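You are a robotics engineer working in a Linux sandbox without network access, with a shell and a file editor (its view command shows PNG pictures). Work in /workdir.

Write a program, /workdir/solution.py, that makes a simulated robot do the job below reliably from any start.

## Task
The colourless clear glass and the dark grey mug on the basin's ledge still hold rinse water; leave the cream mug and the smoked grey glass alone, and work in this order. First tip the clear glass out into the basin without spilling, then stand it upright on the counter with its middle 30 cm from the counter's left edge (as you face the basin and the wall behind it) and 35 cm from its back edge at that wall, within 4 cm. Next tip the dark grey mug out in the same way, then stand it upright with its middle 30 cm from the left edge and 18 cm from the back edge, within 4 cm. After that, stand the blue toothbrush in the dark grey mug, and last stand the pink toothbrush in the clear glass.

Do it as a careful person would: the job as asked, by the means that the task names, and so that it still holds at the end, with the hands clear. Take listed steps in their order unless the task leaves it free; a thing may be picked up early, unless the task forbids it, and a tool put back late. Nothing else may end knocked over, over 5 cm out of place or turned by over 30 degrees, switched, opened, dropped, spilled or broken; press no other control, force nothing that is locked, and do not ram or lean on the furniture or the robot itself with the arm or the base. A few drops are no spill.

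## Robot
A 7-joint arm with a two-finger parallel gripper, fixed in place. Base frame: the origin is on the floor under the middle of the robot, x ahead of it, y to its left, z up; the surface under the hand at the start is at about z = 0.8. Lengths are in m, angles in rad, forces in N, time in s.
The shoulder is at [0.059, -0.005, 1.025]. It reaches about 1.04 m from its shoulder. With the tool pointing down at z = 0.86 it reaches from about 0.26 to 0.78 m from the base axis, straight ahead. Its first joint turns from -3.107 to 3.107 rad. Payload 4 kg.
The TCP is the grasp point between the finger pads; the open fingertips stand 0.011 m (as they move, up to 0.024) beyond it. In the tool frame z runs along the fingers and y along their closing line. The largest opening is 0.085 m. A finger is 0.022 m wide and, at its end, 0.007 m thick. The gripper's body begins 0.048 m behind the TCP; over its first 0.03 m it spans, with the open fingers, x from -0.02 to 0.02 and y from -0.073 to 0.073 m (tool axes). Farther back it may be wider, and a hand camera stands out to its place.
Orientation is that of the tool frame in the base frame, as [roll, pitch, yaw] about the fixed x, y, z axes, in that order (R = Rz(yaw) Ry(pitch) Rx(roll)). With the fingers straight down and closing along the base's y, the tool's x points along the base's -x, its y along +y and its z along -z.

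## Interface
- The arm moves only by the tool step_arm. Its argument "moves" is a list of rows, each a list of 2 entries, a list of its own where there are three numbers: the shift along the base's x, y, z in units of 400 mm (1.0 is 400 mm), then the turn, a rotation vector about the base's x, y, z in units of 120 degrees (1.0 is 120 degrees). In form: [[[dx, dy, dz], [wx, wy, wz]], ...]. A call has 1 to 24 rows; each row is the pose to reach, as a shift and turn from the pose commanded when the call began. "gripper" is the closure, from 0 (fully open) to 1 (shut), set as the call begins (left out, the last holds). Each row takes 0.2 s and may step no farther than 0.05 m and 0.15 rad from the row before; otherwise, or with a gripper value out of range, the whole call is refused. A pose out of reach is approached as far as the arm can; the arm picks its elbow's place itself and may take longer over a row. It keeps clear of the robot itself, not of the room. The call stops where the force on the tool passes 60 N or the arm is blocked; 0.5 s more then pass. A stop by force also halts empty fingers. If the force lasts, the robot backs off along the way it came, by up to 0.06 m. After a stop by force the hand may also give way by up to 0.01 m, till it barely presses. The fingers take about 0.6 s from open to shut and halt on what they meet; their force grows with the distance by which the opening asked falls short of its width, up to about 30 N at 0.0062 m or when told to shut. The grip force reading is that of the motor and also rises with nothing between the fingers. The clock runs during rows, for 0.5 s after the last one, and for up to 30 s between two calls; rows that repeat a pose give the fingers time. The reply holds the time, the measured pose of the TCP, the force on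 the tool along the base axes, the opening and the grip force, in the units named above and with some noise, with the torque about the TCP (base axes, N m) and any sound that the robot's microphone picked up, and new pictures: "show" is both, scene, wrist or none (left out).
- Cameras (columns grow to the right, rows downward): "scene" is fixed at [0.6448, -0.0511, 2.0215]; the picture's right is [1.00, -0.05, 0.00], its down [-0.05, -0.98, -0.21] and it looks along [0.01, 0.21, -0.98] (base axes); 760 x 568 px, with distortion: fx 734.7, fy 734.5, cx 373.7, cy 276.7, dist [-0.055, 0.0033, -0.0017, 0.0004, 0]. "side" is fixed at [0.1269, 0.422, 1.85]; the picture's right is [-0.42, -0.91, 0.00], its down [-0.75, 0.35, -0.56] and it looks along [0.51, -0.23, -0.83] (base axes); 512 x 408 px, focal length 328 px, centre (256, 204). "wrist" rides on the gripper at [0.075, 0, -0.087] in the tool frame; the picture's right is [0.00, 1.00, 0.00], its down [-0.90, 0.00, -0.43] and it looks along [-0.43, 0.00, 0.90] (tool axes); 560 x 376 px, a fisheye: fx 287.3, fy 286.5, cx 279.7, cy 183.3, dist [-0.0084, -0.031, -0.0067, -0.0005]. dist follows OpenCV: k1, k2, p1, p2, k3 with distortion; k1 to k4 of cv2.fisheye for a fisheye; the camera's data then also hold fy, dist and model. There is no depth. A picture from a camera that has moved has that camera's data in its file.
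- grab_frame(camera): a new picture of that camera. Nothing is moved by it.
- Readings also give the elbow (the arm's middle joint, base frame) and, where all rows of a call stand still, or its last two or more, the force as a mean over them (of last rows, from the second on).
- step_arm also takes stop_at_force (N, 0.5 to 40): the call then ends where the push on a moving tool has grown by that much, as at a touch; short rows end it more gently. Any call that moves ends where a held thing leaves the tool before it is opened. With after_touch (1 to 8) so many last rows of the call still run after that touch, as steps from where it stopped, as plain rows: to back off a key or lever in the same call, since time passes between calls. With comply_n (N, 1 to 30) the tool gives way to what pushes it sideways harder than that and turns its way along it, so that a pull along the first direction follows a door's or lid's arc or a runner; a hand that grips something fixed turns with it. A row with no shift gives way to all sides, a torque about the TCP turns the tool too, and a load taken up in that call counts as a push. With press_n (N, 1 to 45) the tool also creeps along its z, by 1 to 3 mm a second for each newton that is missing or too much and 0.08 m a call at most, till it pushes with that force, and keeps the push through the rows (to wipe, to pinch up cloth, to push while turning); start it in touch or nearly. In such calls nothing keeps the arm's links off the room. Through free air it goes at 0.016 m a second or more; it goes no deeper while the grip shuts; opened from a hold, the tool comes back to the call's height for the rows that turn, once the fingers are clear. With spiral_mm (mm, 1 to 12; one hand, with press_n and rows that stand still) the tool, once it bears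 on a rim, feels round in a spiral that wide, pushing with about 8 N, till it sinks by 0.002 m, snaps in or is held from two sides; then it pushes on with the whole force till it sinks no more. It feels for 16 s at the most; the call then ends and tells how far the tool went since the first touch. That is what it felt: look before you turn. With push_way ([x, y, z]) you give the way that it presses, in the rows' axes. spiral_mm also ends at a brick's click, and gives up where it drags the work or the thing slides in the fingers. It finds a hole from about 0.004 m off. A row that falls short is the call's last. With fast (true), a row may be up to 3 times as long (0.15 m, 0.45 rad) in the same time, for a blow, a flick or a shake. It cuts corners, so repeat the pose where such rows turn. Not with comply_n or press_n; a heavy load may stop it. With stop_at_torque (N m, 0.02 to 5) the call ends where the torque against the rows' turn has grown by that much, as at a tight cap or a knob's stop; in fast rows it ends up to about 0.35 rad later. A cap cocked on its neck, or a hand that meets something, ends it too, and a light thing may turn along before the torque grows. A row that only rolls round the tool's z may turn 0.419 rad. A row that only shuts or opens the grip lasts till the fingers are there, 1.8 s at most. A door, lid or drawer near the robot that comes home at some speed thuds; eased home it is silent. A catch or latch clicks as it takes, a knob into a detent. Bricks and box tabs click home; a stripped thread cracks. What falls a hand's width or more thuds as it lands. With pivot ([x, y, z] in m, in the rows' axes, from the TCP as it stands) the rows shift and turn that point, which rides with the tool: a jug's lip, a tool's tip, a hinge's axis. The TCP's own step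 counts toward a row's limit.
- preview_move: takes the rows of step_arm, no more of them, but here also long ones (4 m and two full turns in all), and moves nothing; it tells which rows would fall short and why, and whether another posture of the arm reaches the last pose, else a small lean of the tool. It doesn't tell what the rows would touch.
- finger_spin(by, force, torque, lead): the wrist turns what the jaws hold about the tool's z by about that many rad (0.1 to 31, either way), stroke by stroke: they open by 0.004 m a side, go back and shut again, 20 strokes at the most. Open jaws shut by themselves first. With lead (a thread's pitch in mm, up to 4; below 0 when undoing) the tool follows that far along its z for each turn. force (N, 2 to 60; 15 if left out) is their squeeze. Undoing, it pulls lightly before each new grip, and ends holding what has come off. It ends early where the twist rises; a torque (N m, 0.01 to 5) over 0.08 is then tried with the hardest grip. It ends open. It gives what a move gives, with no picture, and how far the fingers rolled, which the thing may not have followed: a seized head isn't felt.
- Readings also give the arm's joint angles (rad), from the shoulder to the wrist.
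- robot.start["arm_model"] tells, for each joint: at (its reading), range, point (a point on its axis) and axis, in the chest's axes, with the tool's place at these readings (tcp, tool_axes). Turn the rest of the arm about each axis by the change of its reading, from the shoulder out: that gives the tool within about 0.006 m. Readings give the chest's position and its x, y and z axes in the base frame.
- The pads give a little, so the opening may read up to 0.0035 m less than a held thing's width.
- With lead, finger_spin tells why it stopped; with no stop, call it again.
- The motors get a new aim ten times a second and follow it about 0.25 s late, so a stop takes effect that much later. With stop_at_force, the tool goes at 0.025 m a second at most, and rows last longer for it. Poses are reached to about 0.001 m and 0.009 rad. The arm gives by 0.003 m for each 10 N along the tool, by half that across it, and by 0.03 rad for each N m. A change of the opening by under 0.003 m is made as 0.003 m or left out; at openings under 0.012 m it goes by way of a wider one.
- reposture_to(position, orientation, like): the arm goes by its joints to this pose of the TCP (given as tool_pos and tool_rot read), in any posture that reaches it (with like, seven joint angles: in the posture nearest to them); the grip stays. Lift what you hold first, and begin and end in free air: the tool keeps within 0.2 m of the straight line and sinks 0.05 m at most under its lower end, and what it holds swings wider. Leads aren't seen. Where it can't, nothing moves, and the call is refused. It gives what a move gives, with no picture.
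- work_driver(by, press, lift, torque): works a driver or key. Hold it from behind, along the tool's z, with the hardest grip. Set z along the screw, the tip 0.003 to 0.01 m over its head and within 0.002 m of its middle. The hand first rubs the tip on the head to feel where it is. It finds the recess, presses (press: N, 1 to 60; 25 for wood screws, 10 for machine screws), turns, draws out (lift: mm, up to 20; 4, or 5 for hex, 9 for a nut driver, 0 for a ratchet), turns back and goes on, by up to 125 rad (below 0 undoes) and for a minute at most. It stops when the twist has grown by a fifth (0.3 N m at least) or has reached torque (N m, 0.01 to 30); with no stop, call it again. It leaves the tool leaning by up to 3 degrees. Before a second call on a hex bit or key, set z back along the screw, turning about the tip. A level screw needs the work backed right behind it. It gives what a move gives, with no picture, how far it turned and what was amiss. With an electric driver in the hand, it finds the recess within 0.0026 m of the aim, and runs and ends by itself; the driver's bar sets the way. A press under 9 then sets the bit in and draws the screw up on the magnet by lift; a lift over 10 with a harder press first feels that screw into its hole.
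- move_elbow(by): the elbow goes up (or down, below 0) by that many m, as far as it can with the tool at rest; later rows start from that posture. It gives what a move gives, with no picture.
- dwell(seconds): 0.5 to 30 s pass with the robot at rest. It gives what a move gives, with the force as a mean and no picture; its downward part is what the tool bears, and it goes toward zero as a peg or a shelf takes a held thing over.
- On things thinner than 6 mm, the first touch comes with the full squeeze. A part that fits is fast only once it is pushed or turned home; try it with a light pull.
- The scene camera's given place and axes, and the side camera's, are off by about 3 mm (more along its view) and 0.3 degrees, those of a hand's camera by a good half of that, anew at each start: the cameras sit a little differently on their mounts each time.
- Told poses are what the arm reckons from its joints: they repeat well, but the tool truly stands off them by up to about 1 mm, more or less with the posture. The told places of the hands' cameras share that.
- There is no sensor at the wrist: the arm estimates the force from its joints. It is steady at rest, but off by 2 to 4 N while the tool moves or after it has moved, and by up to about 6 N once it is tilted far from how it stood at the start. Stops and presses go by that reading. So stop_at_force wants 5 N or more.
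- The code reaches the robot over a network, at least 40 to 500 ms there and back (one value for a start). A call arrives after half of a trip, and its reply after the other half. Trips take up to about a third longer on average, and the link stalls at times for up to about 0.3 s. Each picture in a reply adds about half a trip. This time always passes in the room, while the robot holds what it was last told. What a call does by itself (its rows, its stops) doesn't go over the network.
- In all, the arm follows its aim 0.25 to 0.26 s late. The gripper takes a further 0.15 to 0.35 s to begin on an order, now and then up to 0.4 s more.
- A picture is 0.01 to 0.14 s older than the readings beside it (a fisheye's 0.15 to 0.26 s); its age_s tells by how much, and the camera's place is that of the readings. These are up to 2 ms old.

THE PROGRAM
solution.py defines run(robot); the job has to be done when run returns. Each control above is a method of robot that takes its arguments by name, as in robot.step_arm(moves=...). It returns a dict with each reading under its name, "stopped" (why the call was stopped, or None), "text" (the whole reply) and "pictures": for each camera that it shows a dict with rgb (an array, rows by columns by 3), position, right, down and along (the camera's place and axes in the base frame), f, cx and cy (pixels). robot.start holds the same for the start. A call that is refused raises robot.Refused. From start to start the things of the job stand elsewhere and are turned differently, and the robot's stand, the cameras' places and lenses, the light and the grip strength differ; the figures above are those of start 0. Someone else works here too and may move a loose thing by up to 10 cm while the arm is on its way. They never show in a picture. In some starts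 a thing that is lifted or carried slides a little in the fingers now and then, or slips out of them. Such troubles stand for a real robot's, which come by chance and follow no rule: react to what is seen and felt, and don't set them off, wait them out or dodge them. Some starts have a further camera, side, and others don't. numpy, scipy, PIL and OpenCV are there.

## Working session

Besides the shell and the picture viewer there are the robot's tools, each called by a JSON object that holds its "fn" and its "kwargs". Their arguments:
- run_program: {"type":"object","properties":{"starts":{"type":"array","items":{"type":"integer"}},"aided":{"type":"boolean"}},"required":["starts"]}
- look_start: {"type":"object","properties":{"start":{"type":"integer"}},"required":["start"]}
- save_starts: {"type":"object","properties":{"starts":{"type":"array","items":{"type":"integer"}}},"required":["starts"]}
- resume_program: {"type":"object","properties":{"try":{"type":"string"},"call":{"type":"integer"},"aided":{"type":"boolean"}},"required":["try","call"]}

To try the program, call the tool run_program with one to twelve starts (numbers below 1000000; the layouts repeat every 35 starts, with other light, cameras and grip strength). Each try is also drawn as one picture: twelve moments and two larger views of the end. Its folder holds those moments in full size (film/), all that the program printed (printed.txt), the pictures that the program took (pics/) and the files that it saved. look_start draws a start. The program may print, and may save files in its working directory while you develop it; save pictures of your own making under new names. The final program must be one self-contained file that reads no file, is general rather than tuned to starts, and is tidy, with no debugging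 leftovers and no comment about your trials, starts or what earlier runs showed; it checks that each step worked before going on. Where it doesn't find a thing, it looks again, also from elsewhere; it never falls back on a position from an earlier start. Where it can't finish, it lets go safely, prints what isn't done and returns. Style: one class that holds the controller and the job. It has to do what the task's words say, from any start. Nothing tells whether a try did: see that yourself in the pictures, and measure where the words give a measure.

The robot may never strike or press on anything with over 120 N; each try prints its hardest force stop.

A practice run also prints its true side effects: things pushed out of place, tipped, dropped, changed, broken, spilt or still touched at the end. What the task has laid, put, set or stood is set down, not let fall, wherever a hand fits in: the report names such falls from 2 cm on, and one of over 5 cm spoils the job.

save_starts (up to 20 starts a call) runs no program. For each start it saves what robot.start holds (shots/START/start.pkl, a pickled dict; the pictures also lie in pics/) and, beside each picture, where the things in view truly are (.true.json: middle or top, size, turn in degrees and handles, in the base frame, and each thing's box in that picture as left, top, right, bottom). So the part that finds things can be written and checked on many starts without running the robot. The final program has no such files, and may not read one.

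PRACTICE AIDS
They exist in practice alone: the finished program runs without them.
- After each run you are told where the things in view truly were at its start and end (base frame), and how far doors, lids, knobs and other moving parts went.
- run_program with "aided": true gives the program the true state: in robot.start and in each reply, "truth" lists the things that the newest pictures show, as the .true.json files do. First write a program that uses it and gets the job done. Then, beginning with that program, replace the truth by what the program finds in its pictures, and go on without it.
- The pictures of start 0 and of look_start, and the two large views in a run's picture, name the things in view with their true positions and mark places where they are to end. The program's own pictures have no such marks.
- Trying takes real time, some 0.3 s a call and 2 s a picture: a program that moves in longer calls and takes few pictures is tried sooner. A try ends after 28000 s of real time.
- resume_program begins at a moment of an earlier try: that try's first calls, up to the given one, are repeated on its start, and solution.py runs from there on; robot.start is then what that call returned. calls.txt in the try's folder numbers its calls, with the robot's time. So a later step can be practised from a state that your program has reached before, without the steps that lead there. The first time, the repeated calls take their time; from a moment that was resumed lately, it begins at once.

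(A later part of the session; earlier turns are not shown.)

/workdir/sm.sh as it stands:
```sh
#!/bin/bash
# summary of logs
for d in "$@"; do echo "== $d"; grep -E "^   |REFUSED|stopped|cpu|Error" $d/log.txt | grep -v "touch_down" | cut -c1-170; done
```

```bash
cd /workdir; ./sm.sh runs/013_start13 runs/013_start10 runs/013_start16
```

```text
== runs/013_start13
   VANITY err [-5.1  2.2] deg 0.86 cam [-3.6  0.2  3. ]
   BRUSH blue 2 [-0.498 -0.401  0.804] [1.   0.07 0.  ] err [-1.  1. -4.] dir [ 0.    0.01 -0.1 ] tilt 0 [0.91, 0.31]
   BRUSH pink 2 [-0.592 -0.311  0.804] [-0.81 -0.58  0.  ] err [-1. -0. -4.] dir [-0.  -0.  -0.1] tilt 0 [0.32, 0.97]
   CUP mug find_cup 2 [-0.068 -0.595  0.922] err 6 | fits 1.02@6 0.45@12 0.42@9 
   HANDLE None -40.0
   CUP glass find_cup 2 [-0.039 -0.465  0.922] err 5 | fits 0.50@5 0.28@53 0.24@28 rival 0.23
   CUP glass take_cup 1 [-0.038 -0.464  0.922] err 5 | fits 0.61@5 0.33@79 0.28@147 
   CUP glass take_cup 1 [-0.037 -0.465  0.922] err 4 | fits 0.51@4 0.32@72 0.27@73 
   CUP glass find_cup 2 [-0.355 -0.301  0.8  ] err 3 | fits 0.80@3 0.36@6 0.31@167 
   CUP mug find_cup 2 [-0.068 -0.598  0.922] err 4 | fits 1.03@4 0.57@10 0.40@10 
   HANDLE None -40.0
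   CUP mug take_cup 1 [-0.064 -0.596  0.922] err 4 | fits 1.12@4 0.47@13 0.41@8 
   CUP mug take_cup 1 [-0.066 -0.597  0.922] err 4 | fits 1.02@4 0.52@9 0.42@12 
   CUP mug find_cup 2 [-0.18  -0.301  0.8  ] err 4 | fits 1.11@4 0.60@11 0.37@21 
   HANDLE -36 -37.0
   BRUSH blue 2 [-0.499 -0.402  0.804] [1.   0.07 0.  ] err [-2. -0. -4.] dir [ 0.    0.01 -0.1 ] tilt 0 [1.03, 0.28]
   HELD [ 3.  3. -3.] [ 0.02  0.   -0.1 ]
   CUP mug put_brush_in 1 [-0.181 -0.299  0.8  ] err 5 | fits 0.95@5 0.38@109 0.35@107 
   HELD [ 3.  4. -3.] [ 0.02  0.03 -0.1 ]
   MOVED? 0.21@123 0.19@115 0.19@114
   HELD [ 3.  4. -3.] [ 0.02  0.   -0.1 ]
   MOVED? 0.26@110 0.22@114 0.21@103
   BRUSH blue 2 NONE []
   BRUSH blue 2 [-0.15  -0.293  0.882] [0.77 0.18 0.61] err [1. 5. 0.] dir [ 0.22  0.04 -0.21] tilt 50 [0.03, 1.13]
   BRUSH pink 2 NONE [0.31, 0.13]
160 ['find_brush', 'look_at', 'swing'] reposture_to REFUSED it found no way there; nothing moved
163 ['find_brush', 'look_at', 'swing'] reposture_to REFUSED it found no way there; nothing moved
166 ['find_brush', 'look_at', 'swing'] reposture_to REFUSED it found no way there; nothing moved
167 ['find_brush', 'look_at', 'swing'] reposture_to REFUSED it found no way there; nothing moved
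168 ['find_brush', 'look_at', 'swing'] reposture_to REFUSED it found no way there; nothing moved
169 ['find_brush', 'look_at', 'swing'] reposture_to REFUSED it found no way there; nothing moved
172 ['find_brush', 'look_at', 'swing'] reposture_to REFUSED it found no way there; nothing moved
175 ['find_brush', 'look_at', 'swing'] reposture_to REFUSED it found no way there; nothing moved
176 ['find_brush', 'look_at', 'swing'] reposture_to REFUSED it found no way there; nothing moved
178 ['find_brush', 'look_at', 'swing'] reposture_to REFUSED it found no way there; nothing moved
179 ['find_brush', 'look_at', 'swing'] reposture_to REFUSED it found no way there; nothing moved
180 ['find_brush', 'look_at', 'swing'] reposture_to REFUSED it found no way there; nothing moved
181 ['find_brush', 'look_at', 'swing'] reposture_to REFUSED it found no way there; nothing moved
184 ['find_brush', 'look_at', 'swing'] reposture_to REFUSED it found no way there; nothing moved
187 ['find_brush', 'look_at', 'swing'] reposture_to REFUSED it found no way there; nothing moved
188 ['find_brush', 'look_at', 'swing'] reposture_to REFUSED it found no way there; nothing moved
190 ['find_brush', 'look_at', 'swing'] reposture_to REFUSED it found no way there; nothing moved
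191 ['find_brush', 'look_at', 'swing'] reposture_to REFUSED it found no way there; nothing moved
193 ['find_brush', 'look_at', 'swing'] reposture_to REFUSED it found no way there; nothing moved
196 ['find_brush', 'look_at', 'swing'] reposture_to REFUSED it found no way there; nothing moved
   BRUSH pink 2 [-0.591 -0.308  0.804] [-0.81 -0.59  0.  ] err [ 0.  3. -4.] dir [-0.   -0.01 -0.1 ] tilt 0 [0.36, 0.89]
219 put_brush_in/swing t401 [-0.544 -0.265  1.019] F [0 0 1] w0.0 q [ 0.9  0.1  0.1  2.3 -0.9 -0.3  0.7] ez1.44 ['heard: thud', 'stopped: the held thing left the tool; th
   BRUSH pink 2 NONE [0.64, 0.31]
   BRUSH pink 2 [-0.435 -0.21   0.804] [0.92 0.39 0.  ] err [-1.  5. -4.] dir [-0.01  0.04 -0.11] tilt 11 [0.99, 0.31]
   HELD [-4.  3. -3.] [-0.01  0.04 -0.14]
   CUP glass put_brush_in 1 [-0.358 -0.3    0.8  ] err 5 | fits 0.79@5 0.55@5 0.52@89 
   HELD [-3.  3. -2.] [-0.01  0.01 -0.13]
   MOVED? 0.24@105 0.24@104 0.24@110
   HELD [-3.  4. -3.] [-0.01  0.02 -0.12]
   MOVED? 0.27@103 0.25@113 0.25@106
   BRUSH pink 2 [-0.33  -0.291  0.886] [0.55 0.21 0.81] err [-2.  2. -3.] dir [ 0.08  0.03 -0.05] tilt 54 [0.1, 1.14]
   CUP mug find_cup 2 [-0.18  -0.301  0.8  ] err 4 | fits 1.08@4 0.48@6 0.44@15 
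   HANDLE -36 -37.0
   BRUSH blue 2 [-0.152 -0.294  0.88 ] [0.65 0.2  0.73] err [-1.  3. -2.] dir [ 0.11  0.06 -0.09] tilt 50 [0.08, 1.17]
   CUP glass find_cup 2 [-0.356 -0.302  0.8  ] err 2 | fits 0.76@2 0.39@105 0.34@93 
   BRUSH pink 2 [-0.329 -0.291  0.886] [0.55 0.21 0.81] err [-1.  3. -3.] dir [ 0.07  0.03 -0.05] tilt 54 [0.21, 1.17]
cpu 14.176789911
== runs/013_start10
   VANITY err [2.1 0.1] deg 0.10 cam [ 0.8  0.8 -1.2]
   BRUSH blue 2 [-0.571 -0.406  0.804] [-0.97 -0.24  0.  ] err [-0.  1. -4.] dir [-0.  -0.  -0.1] tilt 0 [0.41, 0.93]
   BRUSH pink 2 NONE []
   BRUSH pink 2 [-0.627 -0.218  0.804] [0.73 0.68 0.  ] err [ 1.  0. -4.] dir [-0.    0.01 -0.1 ] tilt 0 [0.95, 0.23]
   CUP mug find_cup 2 [-0.069 -0.593  0.922] err 2 | fits 1.11@2 0.43@10 0.31@129 
   HANDLE None -40.0
   CUP glass find_cup 2 [-0.062 -0.466  0.922] err 1 | fits 0.69@1 0.28@14 0.27@51 rival 0.32
   CUP glass take_cup 1 [-0.062 -0.467  0.922] err 1 | fits 0.75@1 0.46@124 0.30@27 
   CUP glass take_cup 1 [-0.062 -0.467  0.922] err 1 | fits 0.74@1 0.39@94 0.39@86 
   CUP glass find_cup 2 [-0.349 -0.3    0.8  ] err 1 | fits 0.79@1 0.29@16 0.27@89 
   CUP mug find_cup 2 [-0.069 -0.593  0.922] err 2 | fits 1.03@2 0.39@13 0.35@145 
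   HANDLE None -40.0
   CUP mug take_cup 1 [-0.07  -0.593  0.922] err 2 | fits 1.15@2 0.49@10 0.44@123 
   CUP mug take_cup 1 [-0.07  -0.593  0.922] err 2 | fits 1.07@2 0.43@9 0.37@109 
   TROUBLE ^^^^^^^
    self.lift_cup()
    ~~~~~~~~~~~~~^^
    self.carry((position + (-0.008, 0, 0.01) + 0.005 * away, rotation), stride=0.004)
    ~~~~~~~~~~^^^^^^^^^^^^^^^^^^^^^^^^^^^^^^^^^^^^^^^^^^^^^^^^^^^^^^^^^^^^^^^^^^^^^^^
    raise RuntimeError(f"the arm was stopped while it carried the {self.held}")
RuntimeError: the arm was stopped while it carried the dark grey mug
   CUP mug find_cup 2 [-0.179 -0.3    0.8  ] err 1 | fits 1.10@1 0.40@9 0.37@107 
   HANDLE -45 -55.0
   CUP mug take_cup 1 [-0.178 -0.3    0.8  ] err 2 | fits 1.03@2 0.62@37 0.47@51 
   CUP mug take_cup 1 [-0.178 -0.301  0.8  ] err 1 | fits 0.95@1 0.46@49 0.36@49 
   CUP mug find_cup 2 [-0.177 -0.303  0.8  ] err 1 | fits 1.12@1 0.53@6 0.44@7 
   HANDLE -45 -49.0
   BRUSH blue 2 [-0.571 -0.406  0.804] [-0.97 -0.24  0.  ] err [-0.  1. -4.] dir [-0.  -0.  -0.1] tilt 0 [0.39, 0.72]
   HELD [-0.  0. -3.] [-0.01  0.01 -0.11]
   CUP mug put_brush_in 1 [-0.175 -0.303  0.8  ] err 2 | fits 1.06@2 0.42@39 0.40@10 
   HELD [-1. -0. -4.] [-0.01 -0.   -0.11]
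   MOVED? 0.25@121 0.23@123 0.22@59
   HELD [ 1.  0. -4.] [-0.01  0.02 -0.12]
   MOVED? 0.37@116 0.26@119 0.25@110
   BRUSH blue 2 [-0.149 -0.303  0.884] [ 0.6  -0.04  0.8 ] err [1. 0. 2.] dir [ 0.04  0.02 -0.03] tilt 50 [0.1, 1.1]
   BRUSH pink 2 [-0.627 -0.218  0.804] [0.73 0.68 0.  ] err [ 1.  1. -4.] dir [-0.    0.01 -0.1 ] tilt 0 [1.0, 0.25]
   BRUSH pink 2 NONE [0.92, 0.15]
   BRUSH pink 2 [-0.691 -0.159  0.804] [0.77 0.64 0.  ] err [ 1.  0. -4.] dir [ 0.    0.01 -0.11] tilt 0 [0.99, 0.45]
   HELD [-1. -0. -4.] [-0.    0.   -0.09]
   CUP glass put_brush_in 1 [-0.348 -0.3    0.8  ] err 2 | fits 0.90@2 0.53@8 0.41@9 
   HELD [-1.  0. -5.] [-0.01  0.02 -0.12]
   MOVED? 0.23@121 0.22@62 0.22@65
   HELD [-2.  0. -4.] [-0.01  0.01 -0.11]
   MOVED? 0.31@135 0.29@104 0.24@87
   BRUSH pink 2 [-0.321 -0.302  0.888] [ 0.57 -0.09  0.81] err [ 1.  1. -1.] dir [ 0.08  0.02 -0.05] tilt 54 [0.1, 1.18]
   CUP mug find_cup 2 [-0.177 -0.301  0.8  ] err 1 | fits 1.02@1 0.39@113 0.33@109 
   HANDLE -45 -49.0
   BRUSH blue 2 [-0.147 -0.303  0.882] [ 0.69 -0.06  0.72] err [3. 0. 0.] dir [ 0.13 -0.01 -0.11] tilt 50 [0.06, 1.18]
   CUP glass find_cup 2 [-0.35  -0.299  0.8  ] err 1 | fits 0.73@1 0.36@99 0.25@108 
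   BRUSH pink 2 [-0.321 -0.302  0.887] [ 0.57 -0.09  0.81] err [ 2.  1. -2.] dir [ 0.08  0.01 -0.05] tilt 54 [0.18, 1.15]
cpu 15.084165078
== runs/013_start16
   VANITY err [-1.   0.7] deg 0.18 cam [-0.6  0.   2.2]
   BRUSH blue 2 NONE [0.46, 0.58]
   BRUSH blue 2 [-0.509 -0.494  0.804] [-0.53 -0.85  0.  ] err [-0.  2. -4.] dir [ 0.   -0.01 -0.11] tilt 0 [0.41, 0.96]
   BRUSH pink 2 [-0.594 -0.225  0.804] [-0.9  -0.44  0.  ] err [ 0. -0. -4.] dir [-0.01  0.   -0.1 ] tilt 0 [0.37, 0.95]
   CUP mug find_cup 2 [-0.074 -0.599  0.922] err 2 | fits 1.07@2 0.56@6 0.32@163 
   HANDLE None -95.0
   CUP glass find_cup 2 [-0.043 -0.464  0.922] err 1 | fits 0.56@1 0.37@8 0.23@25 rival 0.31
   CUP glass take_cup 1 [-0.043 -0.464  0.922] err 0 | fits 0.66@0 0.30@75 0.29@129 
   CUP glass take_cup 1 [-0.044 -0.464  0.922] err 1 | fits 0.62@1 0.25@11 0.21@48 
   CUP glass find_cup 2 [-0.366 -0.309  0.8  ] err 1 | fits 0.85@1 0.41@7 0.28@12 
   CUP mug find_cup 2 [-0.074 -0.599  0.922] err 2 | fits 1.08@2 0.47@6 0.47@154 
   HANDLE None -95.0
   CUP mug take_cup 1 [-0.074 -0.597  0.922] err 3 | fits 1.13@3 0.52@6 0.46@6 
   CUP mug take_cup 1 [-0.073 -0.597  0.922] err 2 | fits 1.05@2 0.49@5 0.44@7 
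   CUP mug find_cup 2 [-0.18  -0.291  0.8  ] err 2 | fits 1.09@2 0.47@7 0.34@57 
   HANDLE -78 -82.0
   BRUSH blue 2 [-0.51  -0.495  0.804] [-0.52 -0.85  0.  ] err [-1.  1. -4.] dir [ 0.01 -0.01 -0.11] tilt 0 [0.32, 0.84]
   HELD [ 1. -0. -4.] [-0.01  0.02 -0.11]
   CUP mug put_brush_in 1 [-0.18  -0.288  0.8  ] err 2 | fits 1.05@2 0.41@40 0.36@43 
   HELD [ 1. -0. -4.] [-0.01  0.03 -0.13]
   MOVED? 0.25@96 0.22@118 0.20@102
   HELD [ 1.  0. -4.] [-0.01  0.02 -0.12]
   MOVED? 0.38@111 0.30@79 0.29@93
   BRUSH blue 2 [-0.152 -0.28   0.88 ] [0.66 0.24 0.71] err [ 0.  1. -2.] dir [ 0.12  0.06 -0.11] tilt 50 [0.1, 1.19]
   BRUSH pink 2 [-0.595 -0.224  0.804] [-0.9  -0.44  0.  ] err [-0.  0. -4.] dir [-0.01  0.   -0.1 ] tilt 0 [0.42, 0.75]
   HELD [ 1.  0. -4.] [-0.01  0.01 -0.1 ]
   CUP glass put_brush_in 1 [-0.369 -0.31   0.8  ] err 3 | fits 0.71@3 0.42@102 0.35@12 
   HELD [ 1. -0. -3.] [-0.01  0.01 -0.11]
   MOVED? 0.24@101 0.21@110 0.20@104
   HELD [ 0.  0. -4.] [-0.01  0.03 -0.11]
   MOVED? 0.31@110 0.30@108 0.29@83
   BRUSH pink 2 [-0.342 -0.294  0.886] [0.52 0.27 0.81] err [ 1.  2. -3.] dir [ 0.08  0.03 -0.05] tilt 54 [0.19, 1.08]
   CUP mug find_cup 2 [-0.179 -0.291  0.8  ] err 2 | fits 1.06@2 0.52@7 0.37@79 
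   HANDLE 18 -82.0
   BRUSH blue 2 [-0.153 -0.281  0.881] [0.65 0.23 0.73] err [-1.  1. -1.] dir [ 0.11  0.05 -0.09] tilt 50 [0.08, 1.19]
   CUP glass find_cup 2 [-0.366 -0.31   0.8  ] err 1 | fits 0.71@1 0.34@93 0.29@95 
   BRUSH pink 2 [-0.342 -0.294  0.886] [0.52 0.27 0.81] err [ 1.  2. -3.] dir [ 0.08  0.04 -0.06] tilt 54 [0.19, 1.13]
cpu 13.05540945
```

```bash
cd /workdir && sed -n '/^15[0-9] /,/^22[5] /p' runs/013_start13/log.txt | cut -c1-150 | head -85; grep -B8 -A16 "TROUBLE" runs/013_start10/log.txt | cut -c1-170
```

```text
151 find_brush/look_at pic wrist
   BRUSH blue 2 [-0.15  -0.293  0.882] [0.77 0.18 0.61] err [1. 5. 0.] dir [ 0.22  0.04 -0.21] tilt 50 [0.03, 1.13]
152 find_brush/look_at/swing t292 [-0.434 -0.298  0.984] F [1 0 0] w27.6 q [ 0.7  0.4 -0.   1.6  0.5  0.8 -0.8] ez1.41 
153 find_brush/look_at/swing t296 [-0.596 -0.37   0.988] F [1 0 0] w27.6 q [ 0.4 -0.  -0.1  2.2 -0.1  0.4  0.2] ez1.44 
155 find_brush/look_at pic wrist
156 find_brush/look_at/glide t299 [-0.65  -0.286  0.989] F [ 0 -2  0] w27.6 q [ 0.6  0.  -0.3  2.2  0.4  0.5 -0.6] ez1.45 
158 find_brush/look_at pic wrist
   BRUSH pink 2 NONE [0.31, 0.13]
159 find_brush/look_at/swing t304 [-0.74  -0.319  0.944] F [ 0 -2  0] w27.6 q [ 1.2  0.1 -0.2  2.2  0.6  0.9 -1.6] ez1.44 
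160 ['find_brush', 'look_at', 'swing'] reposture_to REFUSED it found no way there; nothing moved
161 find_brush/look_at/swing t306 [-0.747 -0.321  0.976] F [0 0 1] w27.6 q [ 1.3  0.1 -0.2  2.2  0.7  1.  -1.9] ez1.44 
162 find_brush/look_at/swing t308 [-0.753 -0.322  0.993] F [0 1 1] w27.6 q [ 1.6  0.1 -0.1  2.2  0.8  1.2 -2.2] ez1.44 
163 ['find_brush', 'look_at', 'swing'] reposture_to REFUSED it found no way there; nothing moved
164 find_brush/look_at/swing t310 [-0.754 -0.319  1.034] F [0 0 0] w27.6 q [ 1.6 -0.  -0.1  2.2  0.8  1.2 -2.3] ez1.45 
165 find_brush/look_at/swing t311 [-0.757 -0.316  1.034] F [1 0 2] w27.6 q [ 1.6  0.  -0.2  2.2  0.9  1.3 -2.4] ez1.44 
166 ['find_brush', 'look_at', 'swing'] reposture_to REFUSED it found no way there; nothing moved
167 ['find_brush', 'look_at', 'swing'] reposture_to REFUSED it found no way there; nothing moved
168 ['find_brush', 'look_at', 'swing'] reposture_to REFUSED it found no way there; nothing moved
169 ['find_brush', 'look_at', 'swing'] reposture_to REFUSED it found no way there; nothing moved
170 find_brush/look_at/swing t313 [-0.757 -0.315  1.04 ] F [ 0 -1  0] w27.6 q [ 1.6  0.  -0.2  2.2  0.9  1.3 -2.4] ez1.45 
171 find_brush/look_at/swing t314 [-0.758 -0.313  1.028] F [0 0 1] w27.6 q [ 1.8  0.1 -0.   2.2  0.9  1.3 -2.5] ez1.44 
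172 ['find_brush', 'look_at', 'swing'] reposture_to REFUSED it found no way there; nothing moved
173 find_brush/look_at/swing t316 [-0.758 -0.315  1.053] F [0 0 1] w27.6 q [ 1.8 -0.  -0.   2.2  0.9  1.3 -2.5] ez1.44 
174 find_brush/look_at/swing t317 [-0.758 -0.313  1.043] F [ 0 -1  0] w27.6 q [ 1.8  0.  -0.   2.2  0.9  1.3 -2.5] ez1.45 
175 ['find_brush', 'look_at', 'swing'] reposture_to REFUSED it found no way there; nothing moved
176 ['find_brush', 'look_at', 'swing'] reposture_to REFUSED it found no way there; nothing moved
177 find_brush/look_at/swing t319 [-0.754 -0.331  1.111] F [ 1  0 -1] w27.6 q [ 1.7 -0.3 -0.   2.2  0.9  1.2 -2.4] ez1.42 
178 ['find_brush', 'look_at', 'swing'] reposture_to REFUSED it found no way there; nothing moved
179 ['find_brush', 'look_at', 'swing'] reposture_to REFUSED it found no way there; nothing moved
180 ['find_brush', 'look_at', 'swing'] reposture_to REFUSED it found no way there; nothing moved
181 ['find_brush', 'look_at', 'swing'] reposture_to REFUSED it found no way there; nothing moved
182 find_brush/look_at/swing t323 [-0.955 -0.248  1.086] F [ 0 -1  0] w27.6 q [ 1.7 -0.4 -0.1  2.2  0.2  0.7 -1.8] ez1.41 
183 find_brush/look_at/swing t326 [-1.047 -0.164  1.21 ] F [-1 -1  0] w27.6 q [ 1.8 -0.4 -0.   2.2 -0.5  0.2 -1.1] ez1.41 
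184 ['find_brush', 'look_at', 'swing'] reposture_to REFUSED it found no way there; nothing moved
185 find_brush/look_at/swing t329 [-0.935 -0.195  1.387] F [-1 -1 -1] w27.6 q [ 1.8 -0.6 -0.   2.2 -1.  -0.3 -0.6] ez1.36 
186 find_brush/look_at/swing t331 [-0.799 -0.182  1.254] F [-1 -2  1] w27.6 q [ 1.7 -0.4 -0.   2.2 -1.6 -0.7  0. ] ez1.41 
187 ['find_brush', 'look_at', 'swing'] reposture_to REFUSED it found no way there; nothing moved
188 ['find_brush', 'look_at', 'swing'] reposture_to REFUSED it found no way there; nothing moved
189 find_brush/look_at/swing t333 [-0.772 -0.203  1.178] F [-1 -2  1] w27.6 q [ 1.7 -0.3 -0.1  2.3 -1.8 -0.9  0.2] ez1.43 
190 ['find_brush', 'look_at', 'swing'] reposture_to REFUSED it found no way there; nothing moved
191 ['find_brush', 'look_at', 'swing'] reposture_to REFUSED it found no way there; nothing moved
192 find_brush/look_at/swing t335 [-0.757 -0.262  1.193] F [-2  1  0] w27.6 q [ 1.6 -0.4 -0.1  2.3 -2.  -1.   0.4] ez1.41 
193 ['find_brush', 'look_at', 'swing'] reposture_to REFUSED it found no way there; nothing moved
194 find_brush/look_at/swing t337 [-0.749 -0.326  1.227] F [-1 -1  0] w27.6 q [ 1.6 -0.6 -0.1  2.2 -2.1 -1.1  0.5] ez1.36 
195 find_brush/look_at/swing t338 [-0.751 -0.314  1.156] F [ 0 -1  0] w27.6 q [ 1.6 -0.4 -0.2  2.2 -2.2 -1.2  0.6] ez1.41 
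196 ['find_brush', 'look_at', 'swing'] reposture_to REFUSED it found no way there; nothing moved
197 find_brush/look_at/swing t341 [-0.808 -0.144  1.234] F [0 0 1] w27.6 q [ 1.6 -0.3 -0.2  2.2 -1.5 -0.7 -0. ] ez1.43 
198 find_brush/look_at/swing t344 [-0.943 -0.073  1.177] F [-1  0  0] w27.6 q [ 1.6 -0.2 -0.1  2.3 -0.9 -0.2 -0.7] ez1.44 
199 find_brush/look_at/swing t347 [-0.99  -0.114  1.053] F [-2 -1  0] w27.6 q [ 1.5 -0.1 -0.1  2.3 -0.4  0.1 -1.1] ez1.44 
200 find_brush/look_at/swing t349 [-0.896 -0.238  0.939] F [-2  0  1] w27.6 q [ 1.4  0.  -0.2  2.3  0.3  0.6 -1.7] ez1.44 
201 find_brush/look_at/swing t352 [-0.711 -0.32   0.993] F [1 0 0] w27.6 q [ 1.5  0.2 -0.   2.3  1.   1.1 -2.3] ez1.44 
203 find_brush/look_at pic wrist
204 find_brush/look_at/glide t355 [-0.697 -0.221  0.993] F [-1 -2  0] w27.6 q [ 1.5  0.4 -0.   2.   0.9  1.1 -2.2] ez1.42 
206 find_brush/look_at pic wrist
   BRUSH pink 2 [-0.591 -0.308  0.804] [-0.81 -0.59  0.  ] err [ 0.  3. -4.] dir [-0.   -0.01 -0.1 ] tilt 0 [0.36, 0.89]
207 take_brush/grip t358 [-0.697 -0.222  0.993] F [-1 -1  0] w27.6 q [ 1.5  0.3 -0.   2.   0.9  1.1 -2.2] ez1.42 
208 take_brush/swing t367 [-0.657 -0.297  0.958] F [-2  0  0] w27.6 q [ 0.9  0.3 -0.3  1.9  0.6  1.1  0.3] ez1.42 
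209 take_brush/swing t375 [-0.616 -0.326  0.975] F [ 0  0 -1] w27.6 q [ 0.2  0.4 -0.6  1.7  0.2  1.1  2.9] ez1.42 
210 take_brush/glide t377 [-0.617 -0.327  0.885] F [-1 -1  0] w27.6 q [ 0.3  0.5 -0.5  1.9  0.3  0.8  2.8] ez1.40 
212 take_brush/brush_has_moved pic wrist
213 take_brush/glide t380 [-0.616 -0.326  0.856] F [-2 -1  1] w27.6 q [ 0.3  0.5 -0.5  1.9  0.4  0.8  2.8] ez1.39 
214 take_brush/glide t382 [-0.617 -0.327  0.825] F [-1 -1  0] w27.6 q [ 0.3  0.6 -0.5  2.   0.4  0.7  2.7] ez1.38 
215 take_brush/grip t384 [-0.617 -0.327  0.825] F [-1 -1  1] w9.9 q [ 0.3  0.6 -0.5  2.   0.4  0.7  2.7] ez1.38 
216 put_brush_in/shift/glide t385 [-0.617 -0.327  0.88 ] F [-1 -1 -3] w9.9 q [ 0.3  0.5 -0.5  1.9  0.3  0.8  2.8] ez1.40 
217 put_brush_in/swing t395 [-0.577 -0.301  0.88 ] F [-1  0 -1] w9.9 q [ 0.7  0.5  0.   1.8 -0.   0.9 -0.2] ez1.39 
218 put_brush_in/swing t398 [-0.571 -0.207  0.944] F [ 0 -1  1] w9.6 q [ 0.7  0.3 -0.   2.1 -0.4  0.2  0.2] ez1.43 
219 put_brush_in/swing t401 [-0.544 -0.265  1.019] F [0 0 1] w0.0 q [ 0.9  0.1  0.1  2.3 -0.9 -0.3  0.7] ez1.44 ['heard: thud', 'stopped: the held thi
220 find_brush/look_at/swing t404 [-0.58  -0.264  1.007] F [0 0 1] w0.0 q [ 0.7  0.   0.1  2.3 -0.6  0.1  0.5] ez1.45 
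221 find_brush/look_at/swing t406 [-0.607 -0.347  0.984] F [ 0  0 -1] w0.0 q [ 0.7 -0.   0.2  2.2 -0.1  0.4  0.1] ez1.45 
223 find_brush/look_at pic wrist
224 find_brush/look_at/glide t410 [-0.666 -0.264  0.984] F [0 0 1] w0.0 q [ 0.9  0.  -0.1  2.2  0.4  0.5 -0.6] ez1.45 
226 find_brush/look_at pic wrist
   BRUSH pink 2 NONE [0.64, 0.31]
227 find_brush/look_at/swing t415 [-0.654 -0.299  0.924] F [-1  0  0] w0.0 q [ 1.2  0.3 -0.   2.2  0.8  0.7 -1.6] ez1.43 
228 find_brush/look_at/swing t419 [-0.614 -0.255  0.934] F [-1  0  1] w0.0 q [ 1.4  0.5  0.   2.2  1.3  1.  -2.6] ez1.39 
230 find_brush/look_at pic wrist
231 find_brush/look_at/glide t422 [-0.6   -0.156  0.935] F [ 0 -1  1] w0.0 q [ 1.4  0.7  0.   1.8  1.2  1.1 -2.4] ez1.36 
233 find_brush/look_at pic wrist
   BRUSH pink 2 [-0.435 -0.21   0.804] [0.92 0.39 0.  ] err [-1.  5. -4.] dir [-0.01  0.04 -0.11] tilt 11 [0.99, 0.31]
234 take_brush/grip t426 [-0.6   -0.157  0.935] F [0 0 1] w28.1 q [ 1.4  0.7  0.   1.8  1.2  1.1 -2.4] ez1.36 
235 take_brush/swing t430 [-0.5   -0.206  0.932] F [ 0 -2  2] w28.1 q [ 1.   0.8  0.   1.2  0.6  1.3 -1.3] ez1.32 
236 take_brush/swing t435 [-0.406 -0.198  0.974] F [-2 -1  0] w28.1 q [ 0.6  0.9 -0.   0.7  0.   1.6 -0.2] ez1.29 
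237 take_brush/glide t437 [-0.405 -0.197  0.886] F [ 0 -2  2] w28.1 q [ 0.6  0.9 -0.   0.9  0.   1.3 -0.2] ez1.27 
239 take_brush/brush_has_moved pic wrist
240 take_brush/glide t440 [-0.405 -0.198  0.855] F [-1 -2  1] w28.1 q [ 0.6  1.  -0.   0.9  0.   1.3 -0.2] ez1.26 
   CUP mug take_cup 1 [-0.07  -0.593  0.922] err 2 | fits 1.15@2 0.49@10 0.44@123 
88 settle_cup/take_cup/glide t150 [-0.129 -0.559  0.966] F [ 0 -1 -1] w85.1 q [-0.3  1.1 -0.1  0.9 -1.7 -0.2  1.6] ez1.23 
90 settle_cup/take_cup pic wrist
   CUP mug take_cup 1 [-0.07  -0.593  0.922] err 2 | fits 1.07@2 0.43@9 0.37@109 
91 settle_cup/take_cup/glide t156 [-0.073 -0.591  0.945] F [ 0 -2 -1] w85.1 q [-0.4  1.3 -0.5  0.4 -2.  -0.4  2.3] ez1.12 
92 settle_cup/take_cup/grip t158 [-0.073 -0.592  0.945] F [ 0 -2  0] w80.2 q [-0.4  1.3 -0.5  0.4 -2.  -0.4  2.3] ez1.12 
93 lift_cup/carry/glide t159 [-0.081 -0.588  0.945] F [ 1 -2 -3] w80.2 q [-0.4  1.3 -0.4  0.5 -1.9 -0.4  2.2] ez1.14 
94 carry/glide/arrived t161 [-0.081 -0.587  0.945] F [ 0 -2 -3] w80.2 q [-0.4  1.3 -0.4  0.5 -1.9 -0.4  2.2] ez1.14 
   TROUBLE ^^^^^^^
  File "solution.py", line 904, in settle_cup
    self.lift_cup()
    ~~~~~~~~~~~~~^^
  File "solution.py", line 857, in lift_cup
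    self.carry((position + (-0.008, 0, 0.01) + 0.005 * away, rotation), stride=0.004)
    ~~~~~~~~~~^^^^^^^^^^^^^^^^^^^^^^^^^^^^^^^^^^^^^^^^^^^^^^^^^^^^^^^^^^^^^^^^^^^^^^^
  File "solution.py", line 848, in carry
    raise RuntimeError(f"the arm was stopped while it carried the {self.held}")
RuntimeError: the arm was stopped while it carried the dark grey mug

95 let_go/stand_cup/swing t165 [-0.182 -0.298  0.995] F [ 0 -2 -5] w80.2 q [ 0.2  0.9  0.   1.1 -1.8 -0.9  1.3] ez1.27 
96 stand_cup/carry/glide t167 [-0.182 -0.298  0.843] F [-1 -2 -5] w80.2 q [ 0.2  1.2  0.1  1.1 -1.7 -0.8  1. ] ez1.19 
97 stand_cup/touch_down/glide t170 [-0.182 -0.298  0.823] F [ 0 -3 -1] w80.2 q [ 0.2  1.2  0.1  1.1 -1.6 -0.8  1. ] ez1.17 ['stopped in row 10: the force on the tool chan
98 let_go/stand_cup/grip t171 [-0.182 -0.298  0.823] F [-1 -3  0] w85.1 q [ 0.2  1.2  0.1  1.1 -1.6 -0.8  1. ] ez1.17 
99 stand_cup/shift/glide t175 [-0.246 -0.234  0.953] F [ 1 -2 -2] w85.1 q [ 0.3  0.9  0.1  1.3 -1.7 -0.9  1.1] ez1.28 
100 rise/shift/glide t176 [-0.277 -0.202  1.012] F [ 1 -3 -2] w85.1 q [ 0.4  0.8  0.   1.4 -1.8 -1.   1.1] ez1.32 
```

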